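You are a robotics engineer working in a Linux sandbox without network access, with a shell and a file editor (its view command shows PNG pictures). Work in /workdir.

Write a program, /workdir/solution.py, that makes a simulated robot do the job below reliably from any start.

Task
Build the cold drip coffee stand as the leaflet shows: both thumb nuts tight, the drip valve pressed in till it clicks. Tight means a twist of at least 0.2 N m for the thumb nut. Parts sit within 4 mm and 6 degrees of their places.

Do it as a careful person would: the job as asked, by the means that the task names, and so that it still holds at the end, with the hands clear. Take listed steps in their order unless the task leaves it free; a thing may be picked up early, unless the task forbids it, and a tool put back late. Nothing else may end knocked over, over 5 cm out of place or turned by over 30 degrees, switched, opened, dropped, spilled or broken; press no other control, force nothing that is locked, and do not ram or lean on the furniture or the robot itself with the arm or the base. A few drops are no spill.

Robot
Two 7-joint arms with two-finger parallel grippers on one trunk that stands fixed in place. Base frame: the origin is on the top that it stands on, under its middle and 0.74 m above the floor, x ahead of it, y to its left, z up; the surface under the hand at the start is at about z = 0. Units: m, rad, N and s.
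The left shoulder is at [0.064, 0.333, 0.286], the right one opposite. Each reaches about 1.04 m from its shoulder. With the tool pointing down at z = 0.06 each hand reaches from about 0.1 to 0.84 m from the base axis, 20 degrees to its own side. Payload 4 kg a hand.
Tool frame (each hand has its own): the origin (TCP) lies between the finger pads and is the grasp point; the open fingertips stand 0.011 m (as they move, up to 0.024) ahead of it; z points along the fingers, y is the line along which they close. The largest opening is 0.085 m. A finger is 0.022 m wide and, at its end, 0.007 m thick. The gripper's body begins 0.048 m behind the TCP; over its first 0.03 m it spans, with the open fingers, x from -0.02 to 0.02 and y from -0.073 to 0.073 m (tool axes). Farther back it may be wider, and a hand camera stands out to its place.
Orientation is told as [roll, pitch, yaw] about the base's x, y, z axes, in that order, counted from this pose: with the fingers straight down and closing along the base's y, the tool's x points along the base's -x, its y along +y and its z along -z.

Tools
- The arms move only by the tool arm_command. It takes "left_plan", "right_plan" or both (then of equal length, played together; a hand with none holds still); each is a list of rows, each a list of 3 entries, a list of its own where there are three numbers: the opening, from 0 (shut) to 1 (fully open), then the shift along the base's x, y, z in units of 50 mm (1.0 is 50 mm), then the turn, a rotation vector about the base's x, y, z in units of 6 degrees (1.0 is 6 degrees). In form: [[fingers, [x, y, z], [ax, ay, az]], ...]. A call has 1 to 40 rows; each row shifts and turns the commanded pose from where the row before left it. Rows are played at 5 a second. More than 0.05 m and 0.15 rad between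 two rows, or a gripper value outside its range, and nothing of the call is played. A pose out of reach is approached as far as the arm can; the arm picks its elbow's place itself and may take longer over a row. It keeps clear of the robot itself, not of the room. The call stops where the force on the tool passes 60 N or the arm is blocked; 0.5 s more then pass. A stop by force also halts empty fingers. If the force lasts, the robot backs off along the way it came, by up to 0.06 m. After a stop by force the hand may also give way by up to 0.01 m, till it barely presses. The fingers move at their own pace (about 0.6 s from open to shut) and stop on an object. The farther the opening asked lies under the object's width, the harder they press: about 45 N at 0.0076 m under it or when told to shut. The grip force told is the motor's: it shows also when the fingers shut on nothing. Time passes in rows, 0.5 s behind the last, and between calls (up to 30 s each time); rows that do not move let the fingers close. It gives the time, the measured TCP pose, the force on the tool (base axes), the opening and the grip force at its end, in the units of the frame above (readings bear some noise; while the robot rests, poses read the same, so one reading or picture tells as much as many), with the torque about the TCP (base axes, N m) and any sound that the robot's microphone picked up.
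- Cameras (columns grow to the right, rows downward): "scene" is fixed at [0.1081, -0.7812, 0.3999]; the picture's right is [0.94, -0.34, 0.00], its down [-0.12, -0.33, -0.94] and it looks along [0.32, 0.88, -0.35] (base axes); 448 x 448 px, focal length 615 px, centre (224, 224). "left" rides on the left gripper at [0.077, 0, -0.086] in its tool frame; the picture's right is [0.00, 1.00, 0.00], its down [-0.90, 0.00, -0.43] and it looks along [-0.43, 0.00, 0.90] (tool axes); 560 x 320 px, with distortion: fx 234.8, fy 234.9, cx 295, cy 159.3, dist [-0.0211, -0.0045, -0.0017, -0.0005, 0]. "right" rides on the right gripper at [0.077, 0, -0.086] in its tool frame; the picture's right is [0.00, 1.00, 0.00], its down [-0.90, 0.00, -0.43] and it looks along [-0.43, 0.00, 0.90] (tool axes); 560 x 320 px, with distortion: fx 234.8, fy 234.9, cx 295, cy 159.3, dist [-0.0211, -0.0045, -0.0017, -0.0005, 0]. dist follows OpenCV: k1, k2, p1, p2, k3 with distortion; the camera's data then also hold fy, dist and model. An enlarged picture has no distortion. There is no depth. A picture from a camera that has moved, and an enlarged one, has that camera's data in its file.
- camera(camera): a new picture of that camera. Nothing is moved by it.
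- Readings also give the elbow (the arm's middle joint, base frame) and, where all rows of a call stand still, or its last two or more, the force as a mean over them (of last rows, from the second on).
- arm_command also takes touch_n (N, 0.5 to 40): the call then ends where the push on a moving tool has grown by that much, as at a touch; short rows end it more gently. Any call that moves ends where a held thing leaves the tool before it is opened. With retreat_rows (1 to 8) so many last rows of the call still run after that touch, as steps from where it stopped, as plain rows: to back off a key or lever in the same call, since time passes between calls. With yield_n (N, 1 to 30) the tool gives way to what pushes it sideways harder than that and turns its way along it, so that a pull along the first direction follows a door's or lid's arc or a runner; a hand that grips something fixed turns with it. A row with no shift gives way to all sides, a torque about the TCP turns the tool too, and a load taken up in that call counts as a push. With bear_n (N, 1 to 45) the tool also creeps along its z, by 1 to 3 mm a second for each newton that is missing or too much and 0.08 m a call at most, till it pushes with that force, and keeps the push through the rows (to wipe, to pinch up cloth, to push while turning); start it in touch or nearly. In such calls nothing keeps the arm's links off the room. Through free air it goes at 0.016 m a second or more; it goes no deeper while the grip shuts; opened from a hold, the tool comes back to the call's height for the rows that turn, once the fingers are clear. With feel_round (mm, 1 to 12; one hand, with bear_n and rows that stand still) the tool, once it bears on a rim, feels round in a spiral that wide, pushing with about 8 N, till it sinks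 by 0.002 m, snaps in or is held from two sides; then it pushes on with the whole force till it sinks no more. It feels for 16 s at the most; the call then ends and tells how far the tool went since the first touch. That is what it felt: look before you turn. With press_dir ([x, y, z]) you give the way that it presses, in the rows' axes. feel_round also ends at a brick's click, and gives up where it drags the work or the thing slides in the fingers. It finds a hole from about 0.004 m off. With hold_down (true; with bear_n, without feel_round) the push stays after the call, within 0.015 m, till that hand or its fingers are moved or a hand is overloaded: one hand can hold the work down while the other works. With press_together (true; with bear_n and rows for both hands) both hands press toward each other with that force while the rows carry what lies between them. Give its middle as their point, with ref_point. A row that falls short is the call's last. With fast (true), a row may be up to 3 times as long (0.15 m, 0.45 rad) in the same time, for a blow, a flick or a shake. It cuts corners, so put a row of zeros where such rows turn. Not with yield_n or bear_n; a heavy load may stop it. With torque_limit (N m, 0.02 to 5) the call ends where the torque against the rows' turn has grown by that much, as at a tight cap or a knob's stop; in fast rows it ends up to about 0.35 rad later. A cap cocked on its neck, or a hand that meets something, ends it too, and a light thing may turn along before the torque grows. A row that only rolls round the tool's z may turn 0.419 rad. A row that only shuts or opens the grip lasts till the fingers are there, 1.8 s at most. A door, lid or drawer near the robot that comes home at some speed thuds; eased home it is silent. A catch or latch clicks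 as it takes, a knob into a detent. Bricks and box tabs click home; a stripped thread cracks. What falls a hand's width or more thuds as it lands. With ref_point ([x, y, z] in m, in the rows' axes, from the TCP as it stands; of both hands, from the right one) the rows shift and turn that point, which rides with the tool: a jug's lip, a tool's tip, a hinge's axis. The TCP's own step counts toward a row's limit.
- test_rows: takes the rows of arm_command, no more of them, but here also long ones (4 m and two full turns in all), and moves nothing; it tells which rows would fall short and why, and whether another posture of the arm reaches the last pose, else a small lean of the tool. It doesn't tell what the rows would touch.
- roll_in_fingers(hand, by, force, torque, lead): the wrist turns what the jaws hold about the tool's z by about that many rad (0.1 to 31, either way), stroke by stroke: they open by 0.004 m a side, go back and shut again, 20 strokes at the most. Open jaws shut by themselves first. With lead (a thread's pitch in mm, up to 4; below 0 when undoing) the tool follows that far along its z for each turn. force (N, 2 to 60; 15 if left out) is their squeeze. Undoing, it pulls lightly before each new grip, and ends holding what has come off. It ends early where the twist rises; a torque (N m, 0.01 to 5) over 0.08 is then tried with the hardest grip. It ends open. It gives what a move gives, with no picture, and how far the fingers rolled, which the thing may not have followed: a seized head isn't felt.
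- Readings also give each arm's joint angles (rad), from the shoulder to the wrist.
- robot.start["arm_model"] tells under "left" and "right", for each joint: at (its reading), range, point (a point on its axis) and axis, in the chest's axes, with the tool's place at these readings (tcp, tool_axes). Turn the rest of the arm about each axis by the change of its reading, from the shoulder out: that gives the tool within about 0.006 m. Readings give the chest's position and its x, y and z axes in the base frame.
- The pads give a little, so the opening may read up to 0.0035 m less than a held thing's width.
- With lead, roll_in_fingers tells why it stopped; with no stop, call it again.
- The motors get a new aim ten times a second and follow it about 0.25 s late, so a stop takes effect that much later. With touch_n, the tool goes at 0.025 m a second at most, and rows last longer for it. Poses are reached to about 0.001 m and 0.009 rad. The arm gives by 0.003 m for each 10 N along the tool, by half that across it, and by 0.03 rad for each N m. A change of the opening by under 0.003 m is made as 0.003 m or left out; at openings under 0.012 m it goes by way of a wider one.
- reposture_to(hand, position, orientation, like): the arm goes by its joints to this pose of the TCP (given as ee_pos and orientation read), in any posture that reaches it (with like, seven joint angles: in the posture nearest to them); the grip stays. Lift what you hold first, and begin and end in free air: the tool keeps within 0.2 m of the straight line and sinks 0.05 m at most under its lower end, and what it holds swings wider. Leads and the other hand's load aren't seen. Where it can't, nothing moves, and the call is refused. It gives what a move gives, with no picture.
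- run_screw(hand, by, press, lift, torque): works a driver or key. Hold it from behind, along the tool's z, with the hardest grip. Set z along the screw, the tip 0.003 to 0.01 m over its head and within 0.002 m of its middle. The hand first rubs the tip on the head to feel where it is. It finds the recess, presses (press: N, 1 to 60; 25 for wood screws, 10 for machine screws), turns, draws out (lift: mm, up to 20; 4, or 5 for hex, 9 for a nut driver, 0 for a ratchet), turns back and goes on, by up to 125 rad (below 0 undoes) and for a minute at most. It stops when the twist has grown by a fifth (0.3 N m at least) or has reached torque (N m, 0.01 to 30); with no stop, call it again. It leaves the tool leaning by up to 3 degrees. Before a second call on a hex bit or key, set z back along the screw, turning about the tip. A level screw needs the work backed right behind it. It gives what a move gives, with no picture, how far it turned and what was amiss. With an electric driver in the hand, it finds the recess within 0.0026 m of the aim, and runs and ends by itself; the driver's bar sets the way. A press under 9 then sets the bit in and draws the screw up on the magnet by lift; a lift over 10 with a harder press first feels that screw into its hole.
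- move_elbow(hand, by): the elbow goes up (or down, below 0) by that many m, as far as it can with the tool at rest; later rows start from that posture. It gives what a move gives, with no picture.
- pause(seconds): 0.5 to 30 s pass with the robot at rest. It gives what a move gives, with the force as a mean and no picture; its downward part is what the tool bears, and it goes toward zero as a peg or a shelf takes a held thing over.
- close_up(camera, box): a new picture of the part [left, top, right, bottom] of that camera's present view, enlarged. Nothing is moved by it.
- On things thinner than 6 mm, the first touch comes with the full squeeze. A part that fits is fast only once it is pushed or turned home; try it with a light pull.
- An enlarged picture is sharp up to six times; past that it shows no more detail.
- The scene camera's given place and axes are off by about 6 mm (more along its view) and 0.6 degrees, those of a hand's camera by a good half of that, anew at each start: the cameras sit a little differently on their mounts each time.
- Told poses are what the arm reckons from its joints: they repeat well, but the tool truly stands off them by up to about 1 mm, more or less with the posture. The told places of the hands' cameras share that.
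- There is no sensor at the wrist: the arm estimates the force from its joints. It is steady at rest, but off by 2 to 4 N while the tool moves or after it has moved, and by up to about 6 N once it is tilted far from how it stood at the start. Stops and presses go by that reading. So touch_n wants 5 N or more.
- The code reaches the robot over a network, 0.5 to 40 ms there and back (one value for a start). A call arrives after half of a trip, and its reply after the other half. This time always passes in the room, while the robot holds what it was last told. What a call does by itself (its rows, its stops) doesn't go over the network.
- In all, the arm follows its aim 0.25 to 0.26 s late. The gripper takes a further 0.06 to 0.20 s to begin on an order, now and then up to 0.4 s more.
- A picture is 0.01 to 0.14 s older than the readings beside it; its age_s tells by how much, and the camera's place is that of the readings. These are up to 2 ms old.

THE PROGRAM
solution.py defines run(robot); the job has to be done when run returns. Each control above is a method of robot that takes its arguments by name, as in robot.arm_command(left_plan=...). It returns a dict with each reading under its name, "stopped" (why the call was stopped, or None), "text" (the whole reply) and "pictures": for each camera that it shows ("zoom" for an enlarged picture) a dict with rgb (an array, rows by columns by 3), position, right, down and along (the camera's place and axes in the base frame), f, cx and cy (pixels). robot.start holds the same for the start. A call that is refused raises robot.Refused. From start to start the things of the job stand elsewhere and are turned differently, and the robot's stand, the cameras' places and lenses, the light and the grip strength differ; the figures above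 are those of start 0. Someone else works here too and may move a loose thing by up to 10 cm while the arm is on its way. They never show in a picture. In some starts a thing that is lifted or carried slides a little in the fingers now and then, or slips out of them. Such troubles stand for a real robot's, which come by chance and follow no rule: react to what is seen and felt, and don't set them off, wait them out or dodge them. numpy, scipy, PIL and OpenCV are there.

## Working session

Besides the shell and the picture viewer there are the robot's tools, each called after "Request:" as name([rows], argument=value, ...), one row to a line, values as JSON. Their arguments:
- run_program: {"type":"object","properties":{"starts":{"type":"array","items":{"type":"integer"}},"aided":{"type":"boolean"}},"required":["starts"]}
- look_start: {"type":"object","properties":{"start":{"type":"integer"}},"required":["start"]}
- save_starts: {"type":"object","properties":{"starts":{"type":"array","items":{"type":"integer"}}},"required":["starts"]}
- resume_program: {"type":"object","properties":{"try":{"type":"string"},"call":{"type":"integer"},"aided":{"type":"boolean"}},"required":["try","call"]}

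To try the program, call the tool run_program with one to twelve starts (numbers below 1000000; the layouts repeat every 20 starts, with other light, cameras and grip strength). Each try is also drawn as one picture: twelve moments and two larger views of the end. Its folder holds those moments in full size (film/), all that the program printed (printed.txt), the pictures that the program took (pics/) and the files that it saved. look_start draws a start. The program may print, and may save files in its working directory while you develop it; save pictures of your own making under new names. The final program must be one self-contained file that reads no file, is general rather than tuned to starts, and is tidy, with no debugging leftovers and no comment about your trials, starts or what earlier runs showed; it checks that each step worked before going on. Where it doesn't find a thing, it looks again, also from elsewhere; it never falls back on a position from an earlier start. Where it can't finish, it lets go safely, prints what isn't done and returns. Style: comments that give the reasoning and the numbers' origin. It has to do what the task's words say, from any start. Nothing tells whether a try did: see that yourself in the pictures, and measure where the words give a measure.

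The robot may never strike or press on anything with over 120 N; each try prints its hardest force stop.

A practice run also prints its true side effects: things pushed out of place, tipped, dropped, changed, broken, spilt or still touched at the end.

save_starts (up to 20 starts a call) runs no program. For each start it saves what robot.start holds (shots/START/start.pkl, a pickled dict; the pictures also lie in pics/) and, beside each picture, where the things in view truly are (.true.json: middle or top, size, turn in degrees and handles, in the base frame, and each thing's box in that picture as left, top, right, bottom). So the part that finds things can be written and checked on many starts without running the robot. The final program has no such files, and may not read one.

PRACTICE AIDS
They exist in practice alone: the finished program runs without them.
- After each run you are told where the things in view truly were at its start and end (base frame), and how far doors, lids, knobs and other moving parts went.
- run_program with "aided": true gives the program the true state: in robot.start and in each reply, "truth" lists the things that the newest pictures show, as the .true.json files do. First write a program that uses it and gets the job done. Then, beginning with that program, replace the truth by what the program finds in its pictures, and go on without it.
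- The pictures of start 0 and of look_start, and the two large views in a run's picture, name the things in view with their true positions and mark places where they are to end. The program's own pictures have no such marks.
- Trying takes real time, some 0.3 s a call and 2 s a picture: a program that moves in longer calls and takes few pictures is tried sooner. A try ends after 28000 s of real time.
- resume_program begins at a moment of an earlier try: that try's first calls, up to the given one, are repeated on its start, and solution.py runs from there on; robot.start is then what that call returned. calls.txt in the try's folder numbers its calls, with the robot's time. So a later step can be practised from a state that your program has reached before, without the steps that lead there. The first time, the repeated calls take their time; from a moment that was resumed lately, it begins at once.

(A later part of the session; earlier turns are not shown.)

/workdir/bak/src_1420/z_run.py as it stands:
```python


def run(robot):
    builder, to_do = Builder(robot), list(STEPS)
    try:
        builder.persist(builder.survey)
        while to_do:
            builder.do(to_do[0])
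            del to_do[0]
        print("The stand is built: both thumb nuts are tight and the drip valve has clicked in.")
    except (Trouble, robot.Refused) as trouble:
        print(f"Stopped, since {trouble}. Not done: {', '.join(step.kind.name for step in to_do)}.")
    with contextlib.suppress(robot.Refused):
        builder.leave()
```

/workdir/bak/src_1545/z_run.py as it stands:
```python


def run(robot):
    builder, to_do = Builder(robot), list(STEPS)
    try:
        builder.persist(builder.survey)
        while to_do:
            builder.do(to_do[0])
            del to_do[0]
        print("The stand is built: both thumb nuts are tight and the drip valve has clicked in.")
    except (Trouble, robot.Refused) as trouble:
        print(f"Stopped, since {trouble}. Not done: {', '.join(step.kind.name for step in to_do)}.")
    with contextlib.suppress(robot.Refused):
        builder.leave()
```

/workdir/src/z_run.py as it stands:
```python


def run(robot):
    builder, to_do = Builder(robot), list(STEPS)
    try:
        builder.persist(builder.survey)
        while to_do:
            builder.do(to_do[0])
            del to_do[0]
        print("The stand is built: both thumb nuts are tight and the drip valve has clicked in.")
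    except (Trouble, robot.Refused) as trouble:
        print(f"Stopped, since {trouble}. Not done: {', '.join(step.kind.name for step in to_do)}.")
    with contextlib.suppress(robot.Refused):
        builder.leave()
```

Request:
run_program(starts=[0,1,2,3,4,6,7,8], aided=true)

```text
start 0: the program ran to its end; ended at 1095 s after 443 calls; force stops 0; side effects: none; picture: runs/036_start0/film.png
truly, at the start (base frame, m): stand base middle [0.176, 0.121, 0.132], turned -128.0 degrees; long sleeve middle [0.587, 0.453, 0.07], turned -90.0 degrees; short sleeve middle [0.586, 0.353, 0.053], turned -90.0 degrees; stand shelf middle [0.395, 0.323, 0.017], turned -70.0 degrees; long sleeve middle [0.586, 0.403, 0.07], turned -90.0 degrees; short sleeve middle [0.586, 0.303, 0.053], turned -90.0 degrees; stand shelf middle [0.48, 0.353, 0.017], turned -70.0 degrees; coffee jug middle [0.462, 0.129, 0.046], turned 176.0 degrees; grounds cup middle [0.384, -0.002, 0.034], turned 121.0 degrees; water tank middle [0.445, -0.126, 0.051], turned 133.0 degrees; steel filter middle [0.345, 0.188, 0.023], turned 168.0 degrees; cup lid middle [0.465, -0.277, 0.008], turned 30.0 degrees; tank lid middle [0.294, -0.246, 0.008], turned -179.0 degrees; thumb nut middle [0.291, 0.389, 0.007], turned 1.0 degrees; thumb nut middle [0.33, 0.615, 0.007], turned 122.0 degrees; drip valve middle [0.488, -0.019, 0.066], turned -90.0 degrees
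truly, at the end (base frame, m): stand base middle [0.176, 0.121, 0.132], turned -128.0 degrees; long sleeve middle [0.401, 0.06, 0.06], turned 152.0 degrees; short sleeve middle [0.586, 0.353, 0.053], turned -90.0 degrees; stand shelf middle [0.395, 0.322, 0.017], turned -70.0 degrees; long sleeve middle [0.586, 0.403, 0.07], turned -90.0 degrees; short sleeve middle [0.586, 0.303, 0.053], turned -90.0 degrees; stand shelf middle [0.48, 0.353, 0.017], turned -70.0 degrees; coffee jug middle [0.462, 0.129, 0.046], turned 176.0 degrees; grounds cup middle [0.321, 0.02, 0.034], turned 121.0 degrees; water tank middle [0.445, -0.126, 0.051], turned 133.0 degrees; steel filter middle [0.345, 0.188, 0.023], turned 168.0 degrees; cup lid middle [0.465, -0.277, 0.008], turned 30.0 degrees; tank lid middle [0.294, -0.246, 0.008], turned -179.0 degrees; thumb nut middle [0.288, 0.389, 0.007], turned 0.0 degrees; thumb nut middle [0.281, -0.081, 0.007], turned -25.0 degrees; drip valve middle [0.338, 0.332, 0.008], turned -163.0 degrees
edge 0.800
LAY drip valve by base
  SLID drip valve 18.34
  SLID drip valve 19.65
FAILED drip valve the drip valve does not come to rest on the table
LAY long sleeve by block
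  [475.0, 23.0, 10.0] 90 true [([476.0, 22.0, 9.0], 90)] gap -2
  take grounds cup right 0.0 1.0
  [475.0, 23.0, 9.0] 90 true [([476.0, 22.0, 9.0], 90)] gap -2
  take long sleeve right 72.0 1.0
  [400.0, 60.0, 60.0] 0 true [([401.0, 60.0, 60.0], 180)] gap 30
LAY thumb nut by base
  [252.0, 110.0, 14.0] 90 true [([252.0, 109.0, 13.0], 90)] gap 0
  PUSH [ -66. -140.    0.] 0.38
  [224.0, 81.0, 14.0] 90 true [([225.0, 80.0, 13.0], 90)] gap 0
  PUSH [74. 88.  0.] 0.47
  [288.0, 164.0, 14.0] 90 true [([289.0, 163.0, 13.0], 90)] gap 5
  take thumb nut right -90.0 0.45
  [340.0, -80.0, 14.0] 90 true [([340.0, -81.0, 13.0], 90)] gap 30
  take thumb nut left 40.0 1.0
  [280.0, -80.0, 7.0] 0 true [([281.0, -81.0, 7.0], 0)] gap 30

start 1: the program ran to its end; ended at 943 s after 357 calls; force stops 0; side effects: none; picture: runs/036_start1/film.png
truly, at the start (base frame, m): stand base middle [0.291, 0.04, 0.132], turned -2.0 degrees; long sleeve middle [0.49, 0.242, 0.07], turned -89.0 degrees; short sleeve middle [0.491, 0.142, 0.053], turned -89.0 degrees; stand shelf middle [0.308, 0.258, 0.017], turned -84.0 degrees; long sleeve middle [0.491, 0.192, 0.07], turned -89.0 degrees; short sleeve middle [0.492, 0.092, 0.053], turned -89.0 degrees; stand shelf middle [0.397, 0.268, 0.017], turned -84.0 degrees; coffee jug middle [0.31, -0.281, 0.046], turned -155.0 degrees; grounds cup middle [0.391, -0.083, 0.034], turned 45.0 degrees; water tank middle [0.163, -0.19, 0.051], turned -48.0 degrees; steel filter middle [0.506, -0.022, 0.023], turned -2.0 degrees; cup lid middle [0.515, -0.403, 0.008], turned -91.0 degrees; tank lid middle [0.429, -0.384, 0.008], turned 173.0 degrees; thumb nut middle [0.169, 0.179, 0.007], turned 63.0 degrees; thumb nut middle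 [0.624, 0.302, 0.007], turned 91.0 degrees; drip valve middle [0.513, -0.114, 0.066], turned -105.0 degrees
truly, at the end (base frame, m): 
edge 0.800
LAY short sleeve by base
  [180.0, 32.0, 10.0] 90 true [([180.0, 32.0, 9.0], 90)] gap 0
Looking again, since no hand finds room to fit the short sleeve.
  [181.0, 32.0, 9.0] 90 true [([180.0, 32.0, 9.0], 90)] gap -2
Looking again, since no hand finds room to fit the short sleeve.
  [181.0, 31.0, 10.0] 90 true [([180.0, 32.0, 9.0], 90)] gap -1
FAILED short sleeve no hand finds room to fit the short sleeve
LAY long sleeve by base
  [271.0, 109.0, 10.0] 90 true [([271.0, 109.0, 9.0], 90)] gap 3
  PUSH [-170.    0.    0.] 0.8
  [110.0, 105.0, 10.0] 90 true [([111.0, 105.0, 9.0], 90)] gap 27
  take long sleeve left 72.0 0.5
  [280.0, -100.0, 60.0] 0 true [([280.0, -101.0, 60.0], 180)] gap 30
LAY water tank by block
FAILED water tank the water tank has slipped in the fingers

start 2: the program ran to its end; ended at 2073 s after 753 calls; force stops 0; side effects: none; picture: runs/036_start2/film.png
truly, at the start (base frame, m): stand base middle [0.321, -0.059, 0.132], turned -173.0 degrees; long sleeve middle [0.455, 0.357, 0.07], turned -83.0 degrees; short sleeve middle [0.466, 0.258, 0.053], turned -83.0 degrees; stand shelf middle [0.163, 0.209, 0.017], turned -99.0 degrees; long sleeve middle [0.46, 0.307, 0.07], turned -83.0 degrees; short sleeve middle [0.472, 0.208, 0.053], turned -83.0 degrees; grounds cup middle [0.239, -0.349, 0.034], turned 146.0 degrees; water tank middle [0.384, -0.192, 0.051], turned -21.0 degrees; steel filter middle [0.409, 0.064, 0.023], turned 10.0 degrees; cup lid middle [0.347, -0.402, 0.008], turned 154.0 degrees; tank lid middle [0.176, -0.468, 0.008], turned -9.0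 degrees; thumb nut middle [0.564, 0.345, 0.007], turned 109.0 degrees; drip valve middle [0.362, -0.288, 0.066], turned -83.0 degrees; leaflet middle [0.618, -0.064, 0.133], turned -89.0 degrees; valve holder middle [0.36, -0.287, 0.016], turned -83.0 degrees
truly, at the end (base frame, m): stand base middle [0.321, -0.059, 0.132], turned -173.0 degrees; long sleeve middle [0.514, -0.017, 0.009], turned -178.0 degrees; short sleeve middle [0.466, 0.258, 0.053], turned -83.0 degrees; stand shelf middle [0.163, 0.209, 0.017], turned -99.0 degrees; long sleeve middle [0.46, 0.307, 0.07], turned -83.0 degrees; short sleeve middle [0.472, 0.208, 0.053], turned -83.0 degrees; stand shelf middle [0.252, 0.195, 0.017], turned -99.0 degrees; coffee jug middle [0.128, -0.109, 0.046], turned -111.0 degrees; grounds cup middle [0.361, 0.16, 0.034], turned 119.0 degrees; water tank middle [0.384, -0.192, 0.051], turned -21.0 degrees; steel filter middle [0.409, 0.064, 0.023], turned 10.0 degrees; cup lid middle [0.347, -0.402, 0.008], turned 154.0 degrees; tank lid middle [0.176, -0.468, 0.008], turned -9.0 degrees; thumb nut middle [0.206, 0.046, 0.007], turned -66.0 degrees; thumb nut middle [0.564, 0.345, 0.007], turned 109.0 degrees; drip valve middle [0.301, 0.4, 0.008], turned -179.0 degrees
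edge 0.740
LAY drip valve by board
  [426.0, 254.0, 8.0] 86 true [([427.0, 252.0, 8.0], 86)] gap 2
  PUSH [ -90. -156.    0.] 0.96
  [426.0, 254.0, 8.0] 86 true [([427.0, 252.0, 8.0], 86)] gap 2
  PUSH [-69. -40.   0.] 0.71
  [426.0, 254.0, 8.0] 86 true [([427.0, 252.0, 8.0], 86)] gap 2
  PUSH [-35.   0.   0.] 0.61
  [426.0, 254.0, 8.0] 86 true [([427.0, 252.0, 8.0], 86)] gap 2
  PUSH [-39.  22.   0.] 1.0
  [426.0, 254.0, 8.0] 86 true [([427.0, 252.0, 8.0], 86)] gap 2
  PUSH [-40.  69.   0.] 0.7
  [420.0, 260.0, 8.0] 86 true [([421.0, 258.0, 8.0], 86)] gap 3
  take drip valve left 65.0 0.12
  held [319.3, -58.7, 350.9] [([319.0, -59.0, 351.0], 0)]
LAY grounds cup by base
  [291.0, 23.0, 27.0] 90 true [([292.0, 22.0, 27.0], 90)] gap 3
  PUSH [29. 34.  0.] 1.0
  [305.0, 43.0, 27.0] 90 true [([306.0, 43.0, 27.0], 90)] gap 17
  take grounds cup right 45.0 1.0
  [360.0, 160.0, 34.0] 0 true [([361.0, 160.0, 34.0], 0)] gap 30
LAY long sleeve by leaflet
  [514.0, -117.0, 10.0] 90 true [([514.0, -117.0, 9.0], 90)] gap 3
  PUSH [-18. 209.   0.] 0.6
  [514.0, -16.0, 10.0] 90 true [([514.0, -17.0, 9.0], 90)] gap 1
Looking again, since no hand finds room to fit the long sleeve.
  [513.0, -17.0, 10.0] 90 true [([514.0, -17.0, 9.0], 90)] gap 2
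Looking again, since no hand finds room to fit the long sleeve.
  [513.0, -17.0, 10.0] 90 true [([514.0, -17.0, 9.0], 90)] gap 2
FAILED long sleeve no hand finds room to fit the long sleeve

start 3: the program ran to its end; ended at 1192 s after 476 calls; force stops 0; side effects: none; picture: runs/036_start3/film.png
truly, at the start (base frame, m): stand base middle [0.199, -0.014, 0.132], turned -174.0 degrees; long sleeve middle [0.439, 0.443, 0.07], turned -76.0 degrees; short sleeve middle [0.463, 0.346, 0.053], turned -76.0 degrees; stand shelf middle [0.238, 0.394, 0.017], turned -67.0 degrees; long sleeve middle [0.451, 0.395, 0.07], turned -76.0 degrees; short sleeve middle [0.475, 0.298, 0.053], turned -76.0 degrees; stand shelf middle [0.321, 0.43, 0.017], turned -67.0 degrees; coffee jug middle [0.318, 0.106, 0.046], turned 54.0 degrees; grounds cup middle [0.28, 0.201, 0.034], turned -85.0 degrees; water tank middle [0.582, -0.146, 0.051], turned 30.0 degrees; steel filter middle [0.122, 0.161, 0.023], turned 101.0 degrees; cup lid middle [0.355, -0.293, 0.008], turned 51.0 degrees; tank lid middle [0.434, 0.014, 0.008], turned -176.0 degrees; thumb nut middle [0.455, 0.21, 0.007], turned -69.0 degrees; drip valve middle [0.43, -0.125, 0.066], turned -85.0 degrees; leaflet middle [0.635, 0.171, 0.133], turned -89.0 degrees
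truly, at the end (base frame, m): stand base middle [0.199, -0.014, 0.132], turned -174.0 degrees; long sleeve middle [0.238, 0.055, 0.009], turned 95.0 degrees; short sleeve middle [0.463, 0.346, 0.053], turned -76.0 degrees; stand shelf middle [0.238, 0.394, 0.017], turned -67.0 degrees; long sleeve middle [0.451, 0.395, 0.07], turned -76.0 degrees; short sleeve middle [0.475, 0.298, 0.053], turned -76.0 degrees; stand shelf middle [0.321, 0.43, 0.017], turned -67.0 degrees; coffee jug middle [0.318, 0.106, 0.046], turned 54.0 degrees; grounds cup middle [0.441, 0.12, 0.034], turned 26.0 degrees; water tank middle [0.299, -0.161, 0.051], turned 137.0 degrees; steel filter middle [0.122, 0.161, 0.023], turned 101.0 degrees; cup lid middle [0.355, -0.293, 0.008], turned 51.0 degrees; tank lid middle [0.434, 0.014, 0.008], turned -176.0 degrees; thumb nut middle [0.457, 0.21, 0.007], turned -69.0 degrees; drip valve middle [0.43, -0.125, 0.066], turned -85.0 degrees; yellow lid middle [0.3, -0.728, 0.02], turned -90.0 degrees
edge 0.750
LAY water tank by base
  [162.0, -100.0, 27.0] 90 true [([162.0, -100.0, 27.0], 90)] gap 1
  PUSH [133. -23.   0.] 1.0
  [290.0, -108.0, 27.0] 90 true [([290.0, -108.0, 27.0], 90)] gap 20
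  take water tank right 60.0 1.0
Looking again, since the water tank has slipped in the fingers.
  [335.0, 186.0, 27.0] 90 true [([336.0, 186.0, 27.0], 90)] gap -1
  take grounds cup right 0.0 1.0
  [335.0, 186.0, 27.0] 90 true [([336.0, 186.0, 27.0], 90)] gap -1
  take water tank left 60.0 0.99
  [300.0, -160.0, 50.0] 0 true [([299.0, -161.0, 51.0], 0)] gap 30
LAY long sleeve by base
  [205.0, 52.0, 10.0] 90 true [([205.0, 53.0, 9.0], 90)] gap 1
  PUSH [39.  7.  0.] 0.21
  [238.0, 54.0, 10.0] 90 true [([238.0, 55.0, 9.0], 90)] gap -1
Looking again, since no hand finds room to fit the long sleeve.
  [237.0, 55.0, 9.0] 90 true [([238.0, 55.0, 9.0], 90)] gap -1
Looking again, since no hand finds room to fit the long sleeve.
  [237.0, 54.0, 10.0] 90 true [([238.0, 55.0, 9.0], 90)] gap -2
FAILED long sleeve no hand finds room to fit the long sleeve
LAY short sleeve by block
FAILED short sleeve the short sleeve is not where it was

start 4: the program ran to its end; ended at 989 s after 411 calls; force stops 0; side effects: none; picture: runs/036_start4/film.png
truly, at the start (base frame, m): stand base middle [0.303, 0.05, 0.132], turned 128.0 degrees; long sleeve middle [0.501, 0.295, 0.07], turned -82.0 degrees; short sleeve middle [0.516, 0.196, 0.053], turned -82.0 degrees; stand shelf middle [0.2, 0.274, 0.017], turned -88.0 degrees; long sleeve middle [0.508, 0.245, 0.07], turned -82.0 degrees; short sleeve middle [0.523, 0.146, 0.053], turned -82.0 degrees; stand shelf middle [0.29, 0.277, 0.017], turned -88.0 degrees; coffee jug middle [0.446, -0.214, 0.046], turned -177.0 degrees; grounds cup middle [0.588, -0.418, 0.034], turned -112.0 degrees; water tank middle [0.509, -0.089, 0.051], turned 88.0 degrees; steel filter middle [0.503, 0.024, 0.023], turned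 47.0 degrees; cup lid middle [0.247, -0.284, 0.008], turned -118.0 degrees; tank lid middle [0.441, -0.35, 0.008], turned 135.0 degrees; thumb nut middle [0.573, 0.498, 0.007], turned 93.0 degrees; thumb nut middle [0.622, 0.291, 0.007], turned -69.0 degrees; drip valve middle [0.529, -0.175, 0.066], turned -94.0 degrees
truly, at the end (base frame, m): stand base middle [0.303, 0.05, 0.132], turned 128.0 degrees; long sleeve middle [0.44, -0.06, 0.06], turned -3.0 degrees; short sleeve middle [0.516, 0.196, 0.053], turned -82.0 degrees; stand shelf middle [0.2, 0.274, 0.017], turned -88.0 degrees; long sleeve middle [0.508, 0.245, 0.07], turned -82.0 degrees; short sleeve middle [0.523, 0.146, 0.053], turned -82.0 degrees; stand shelf middle [0.29, 0.277, 0.017], turned -88.0 degrees; coffee jug middle [0.446, -0.214, 0.046], turned -177.0 degrees; grounds cup middle [0.24, -0.101, 0.034], turned 150.0 degrees; water tank middle [0.4, 0.16, 0.051], turned -104.0 degrees; steel filter middle [0.503, 0.024, 0.023], turned 47.0 degrees; cup lid middle [0.247, -0.284, 0.008], turned -118.0 degrees; tank lid middle [0.441, -0.35, 0.008], turned 135.0 degrees; thumb nut middle [0.573, 0.498, 0.007], turned 93.0 degrees; thumb nut middle [0.622, 0.291, 0.007], turned -69.0 degrees; drip valve middle [0.529, -0.175, 0.066], turned -94.0 degrees
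edge 0.802
LAY water tank by base
  [214.0, 33.0, 27.0] 90 true [([213.0, 32.0, 27.0], 90)] gap 0
  PUSH [  6. -65.   0.] 1.0
  [220.0, -19.0, 27.0] 90 true [([220.0, -20.0, 27.0], 90)] gap 21
  take water tank right -70.0 0.48
  [400.0, 160.0, 50.0] 0 true [([400.0, 160.0, 51.0], 0)] gap 30
LAY long sleeve by base
  [385.0, -16.0, 10.0] 90 true [([385.0, -17.0, 9.0], 90)] gap -1
  take long sleeve left 45.0 0.34
  [440.0, -60.0, 60.0] 0 true [([440.0, -60.0, 60.0], 0)] gap 30
LAY grounds cup by base
  ( the grounds cup is not where it was )
  [193.0, 20.0, 27.0] 90 true [([194.0, 20.0, 28.0], 90)] gap 24
  take grounds cup right -70.0 0.39
  [240.0, -100.0, 34.0] 0 true [([240.0, -101.0, 34.0], 0)] gap 30

start 6: the program ran to its end; ended at 1173 s after 437 calls; force stops 0; side effects: none; picture: runs/036_start6/film.png
truly, at the start (base frame, m): stand base middle [0.19, 0.083, 0.132], turned -73.0 degrees; long sleeve middle [0.495, 0.423, 0.07], turned -103.0 degrees; short sleeve middle [0.473, 0.325, 0.053], turned -103.0 degrees; stand shelf middle [0.254, 0.363, 0.017], turned -94.0 degrees; long sleeve middle [0.484, 0.374, 0.07], turned -103.0 degrees; short sleeve middle [0.462, 0.276, 0.053], turned -103.0 degrees; stand shelf middle [0.344, 0.357, 0.017], turned -94.0 degrees; coffee jug middle [0.417, 0.057, 0.046], turned 94.0 degrees; grounds cup middle [0.239, -0.145, 0.034], turned -80.0 degrees; water tank middle [0.335, -0.209, 0.051], turned -157.0 degrees; steel filter middle [0.469, 0.195, 0.023], turned -130.0 degrees; cup lid middle [0.193, -0.301, 0.008], turned 91.0 degrees; tank lid middle [0.498, -0.302, 0.008], turned -89.0 degrees; thumb nut middle [0.15, 0.23, 0.007], turned -48.0 degrees; thumb nut middle [0.493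, 0.535, 0.007], turned 134.0 degrees; drip valve middle [0.429, -0.11, 0.066], turned -119.0 degrees
truly, at the end (base frame, m): stand base middle [0.19, 0.083, 0.132], turned -73.0 degrees; long sleeve middle [0.339, -0.021, 0.06], turned -3.0 degrees; short sleeve middle [0.476, 0.325, 0.053], turned -103.0 degrees; stand shelf middle [0.254, 0.363, 0.017], turned -94.0 degrees; long sleeve middle [0.486, 0.373, 0.07], turned -102.0 degrees; short sleeve middle [0.465, 0.276, 0.053], turned -103.0 degrees; stand shelf middle [0.344, 0.357, 0.017], turned -94.0 degrees; coffee jug middle [0.417, 0.057, 0.046], turned 94.0 degrees; grounds cup middle [0.239, -0.145, 0.034], turned -80.0 degrees; water tank middle [0.515, -0.023, 0.027], turned 179.0 degrees; steel filter middle [0.469, 0.195, 0.023], turned -130.0 degrees; cup lid middle [0.193, -0.301, 0.008], turned 91.0 degrees; tank lid middle [0.498, -0.302, 0.008], turned -89.0 degrees; thumb nut middle [0.15, 0.23, 0.007], turned -48.0 degrees; thumb nut middle [0.493, 0.535, 0.007], turned 134.0 degrees; drip valve middle [0.429, -0.11, 0.066], turned -119.0 degrees
edge 0.747
LAY long sleeve by board
  [441.0, 341.0, 10.0] 90 true [([441.0, 340.0, 9.0], 90)] gap -1
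  PUSH [-101. -277.    0.] 0.38
  [346.0, 72.0, 10.0] 90 true [([346.0, 72.0, 9.0], 90)] gap 30
  take long sleeve left 60.0 1.0
  [340.0, -20.0, 60.0] 0 true [([339.0, -21.0, 60.0], 0)] gap 30
LAY short sleeve by block
FAILED short sleeve the short sleeve is not where it was
LAY water tank by leaflet
  [516.0, -11.0, 27.0] 90 true [([517.0, -11.0, 28.0], 90)] gap 9
  PUSH [-18.  68.   0.] 0.36
  [519.0, 39.0, 27.0] 90 true [([519.0, 40.0, 28.0], 90)] gap 4
  PUSH [-18. -68.   0.] 0.45
  [515.0, -23.0, 27.0] 90 true [([515.0, -23.0, 27.0], 90)] gap 12
Looking again, since no hand finds room to fit the water tank.
  [515.0, -23.0, 27.0] 90 true [([515.0, -23.0, 27.0], 90)] gap 11
Looking again, since no hand finds room to fit the water tank.
  [515.0, -23.0, 27.0] 90 true [([515.0, -23.0, 27.0], 90)] gap 11
FAILED water tank no hand finds room to fit the water tank

start 7: the program ran to its end; ended at 1150 s after 432 calls; force stops 0; side effects: none; picture: runs/036_start7/film.png
truly, at the start (base frame, m): stand base middle [0.305, 0.194, 0.132], turned -177.0 degrees; long sleeve middle [0.526, 0.42, 0.07], turned -58.0 degrees; short sleeve middle [0.579, 0.336, 0.053], turned -58.0 degrees; stand shelf middle [0.35, 0.388, 0.017], turned -89.0 degrees; long sleeve middle [0.553, 0.378, 0.07], turned -58.0 degrees; short sleeve middle [0.606, 0.294, 0.053], turned -58.0 degrees; stand shelf middle [0.44, 0.39, 0.017], turned -89.0 degrees; coffee jug middle [0.469, 0.104, 0.046], turned -60.0 degrees; grounds cup middle [0.472, -0.256, 0.034], turned 62.0 degrees; water tank middle [0.465, -0.16, 0.051], turned -101.0 degrees; steel filter middle [0.294, 0.043, 0.023], turned 16.0 degrees; cup lid middle [0.205, -0.081, 0.008], turned 110.0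 degrees; tank lid middle [0.21, -0.259, 0.008], turned 38.0 degrees; thumb nut middle [0.511, 0.51, 0.007], turned -39.0 degrees; thumb nut middle [0.17, 0.401, 0.007], turned -22.0 degrees; drip valve middle [0.439, -0.071, 0.066], turned -108.0 degrees
truly, at the end (base frame, m): stand base middle [0.305, 0.194, 0.132], turned -177.0 degrees; long sleeve middle [0.526, 0.421, 0.07], turned -58.0 degrees; short sleeve middle [0.319, -0.021, 0.043], turned -82.0 degrees; stand shelf middle [0.35, 0.388, 0.017], turned -89.0 degrees; long sleeve middle [0.553, 0.378, 0.07], turned -58.0 degrees; short sleeve middle [0.606, 0.294, 0.053], turned -58.0 degrees; stand shelf middle [0.44, 0.39, 0.017], turned -89.0 degrees; coffee jug middle [0.469, 0.104, 0.046], turned -60.0 degrees; grounds cup middle [0.472, -0.256, 0.034], turned 62.0 degrees; water tank middle [0.465, -0.16, 0.051], turned -101.0 degrees; steel filter middle [0.394, 0.035, 0.023], turned 25.0 degrees; cup lid middle [0.205, -0.081, 0.008], turned 110.0 degrees; tank lid middle [0.21, -0.259, 0.008], turned 38.0 degrees; thumb nut middle [0.511, 0.51, 0.007], turned -39.0 degrees; thumb nut middle [0.17, 0.401, 0.007], turned -22.0 degrees; drip valve middle [0.443, -0.072, 0.066], turned -107.0 degrees
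edge 0.802
LAY filter by base
  SLID filter 3.02
  ( the filter is not where it was )
  [318.0, 89.0, 13.0] 112 true [([317.0, 89.0, 13.0], 111)] gap 28
  take filter right -70.0 1.0
Looking again, since the filter has slipped in the fingers.
  [394.0, 35.0, 22.0] 0 true [([394.0, 35.0, 23.0], 0)] gap 30
LAY drip valve by leaflet
FAILED drip valve the drip valve is not where it was
LAY short sleeve by block
  [401.0, -65.0, 10.0] 90 true [([401.0, -65.0, 9.0], 90)] gap 0
  PUSH [-34. -94.   0.] 0.52
  [386.0, -127.0, 10.0] 90 true [([386.0, -127.0, 9.0], 90)] gap -2
  take short sleeve left 60.0 0.7
  [320.0, -20.0, 42.0] 0 true [([319.0, -21.0, 43.0], 0)] gap 30

start 8: the program ran to its end; ended at 2095 s after 781 calls; force stops 0; side effects: none; picture: runs/036_start8/film.png
truly, at the start (base frame, m): stand base middle [0.394, 0.036, 0.132], turned 175.0 degrees; long sleeve middle [0.515, 0.381, 0.07], turned -97.0 degrees; short sleeve middle [0.502, 0.282, 0.053], turned -97.0 degrees; stand shelf middle [0.244, 0.287, 0.017], turned -125.0 degrees; long sleeve middle [0.509, 0.331, 0.07], turned -97.0 degrees; short sleeve middle [0.496, 0.232, 0.053], turned -97.0 degrees; stand shelf middle [0.318, 0.235, 0.017], turned -125.0 degrees; coffee jug middle [0.327, -0.094, 0.046], turned 138.0 degrees; grounds cup middle [0.331, -0.22, 0.034], turned 166.0 degrees; water tank middle [0.519, -0.244, 0.051], turned -34.0 degrees; steel filter middle [0.42, -0.149, 0.023], turned 90.0 degrees; cup lid middle [0.154, -0.192, 0.008], turned 147.0 degrees; tank lid middle [0.367, -0.407, 0.008], turned -171.0 degrees; thumb nut middle [0.409, 0.365, 0.007], turned 112.0 degrees; thumb nut middle [0.296, 0.46, 0.007], turned 110.0 degrees;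 drip valve middle [0.512, -0.119, 0.066], turned -103.0 degrees
truly, at the end (base frame, m): stand base middle [0.394, 0.036, 0.132], turned 175.0 degrees; long sleeve middle [0.515, 0.38, 0.07], turned -97.0 degrees; short sleeve middle [0.4, 0.16, 0.043], turned -158.0 degrees; stand shelf middle [0.244, 0.287, 0.017], turned -125.0 degrees; long sleeve middle [0.521, 0.139, 0.06], turned 93.0 degrees; short sleeve middle [0.495, 0.232, 0.053], turned -97.0 degrees; stand shelf middle [0.318, 0.235, 0.017], turned -125.0 degrees; coffee jug middle [0.327, -0.094, 0.046], turned 138.0 degrees; grounds cup middle [0.2, 0.021, 0.034], turned 166.0 degrees; water tank middle [0.519, -0.244, 0.051], turned -34.0 degrees; steel filter middle [0.42, -0.149, 0.023], turned 90.0 degrees; cup lid middle [0.154, -0.192, 0.008], turned 147.0 degrees; tank lid middle [0.367, -0.407, 0.008], turned -171.0 degrees; thumb nut middle [0.409, 0.365, 0.007], turned 112.0 degrees; thumb nut middle [0.296, 0.46, 0.007], turned 110.0 degrees; drip valve middle [0.504, 0.484, 0.008], turned 135.0 degrees
edge 0.805
LAY drip valve by board
  [461.0, 288.0, 8.0] 86 true [([461.0, 287.0, 8.0], 86)] gap 1
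  PUSH [ -58. -100.    0.] 0.49
  [462.0, 288.0, 8.0] 86 true [([461.0, 287.0, 8.0], 86)] gap 1
  PUSH [-39. -23.   0.] 0.89
  [461.0, 288.0, 8.0] 86 true [([461.0, 287.0, 8.0], 86)] gap 1
  PUSH [-30.   0.   0.] 0.65
  [461.0, 288.0, 8.0] 86 true [([461.0, 287.0, 8.0], 86)] gap 1
  PUSH [-25.  17.   0.] 1.0
  [461.0, 288.0, 8.0] 86 true [([461.0, 287.0, 8.0], 86)] gap 1
  PUSH [-19.  41.   0.] 0.99
  [461.0, 288.0, 8.0] 86 true [([461.0, 287.0, 8.0], 86)] gap 1
  PUSH [ 19. 214.   0.] 0.9
LAY long sleeve by base
  [289.0, 42.0, 10.0] 90 true [([288.0, 42.0, 9.0], 90)] gap -1
  PUSH [ -39. -222.    0.] 0.31
  [277.0, -171.0, 10.0] 90 true [([276.0, -171.0, 9.0], 90)] gap 10
  take grounds cup right 0.0 1.0
  [277.0, -171.0, 9.0] 90 true [([276.0, -171.0, 9.0], 90)] gap 25
  take long sleeve left -72.0 0.82
  [520.0, 140.0, 60.0] 0 true [([521.0, 139.0, 60.0], 180)] gap 30
LAY short sleeve by base
  [287.0, 70.0, 10.0] 90 true [([287.0, 70.0, 9.0], 90)] gap 2
  PUSH [ -26. -148.    0.] 0.16
  [263.0, -75.0, 10.0] 90 true [([263.0, -75.0, 9.0], 90)] gap 27
  take short sleeve left -60.0 0.17
  [400.0, 160.0, 42.0] 0 true [([400.0, 160.0, 43.0], 180)] gap 30
```

```bash
cd /workdir && ls && wc -l src/* && cat build.sh final.sh && ls runs | tail -20
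```

```text
__pycache__
bak
build.sh
dv.py
final.sh
lib0.py
meas.py
mont.py
pics
runs
shots
solution.py
src
start0
tmp
    10 src/0_head.txt
   297 src/a_geometry.py
   174 src/b_parts.py
   444 src/c_vision.py
   235 src/d_motion.py
    86 src/dev.py
    34 src/dev_collect.py
    37 src/dev_drop.py
    55 src/dev_wedge.py
   168 src/e_plan.py
   265 src/f_task.py
   253 src/g_steps.py
   461 src/h_job.py
    14 src/z_run.py
  2533 total
#!/bin/bash
cd /workdir; cat src/[a-h]_*.py "$@" > solution.py; python3 -m py_compile solution.py
#!/bin/bash
cd /workdir; cat src/0_head.txt src/[a-h]_*.py src/z_run.py | grep -v '^ *note(' > solution.py; python3 -m py_compile solution.py; grep -n 'note\b' solution.py; wc solution.py
034_start125
034_start80
034_start81
034_start82
034_start83
034_start84
034_start86
034_start87
034_start88
034_start92
034_start96
035_start92
036_start0
036_start1
036_start2
036_start3
036_start4
036_start6
036_start7
036_start8
```

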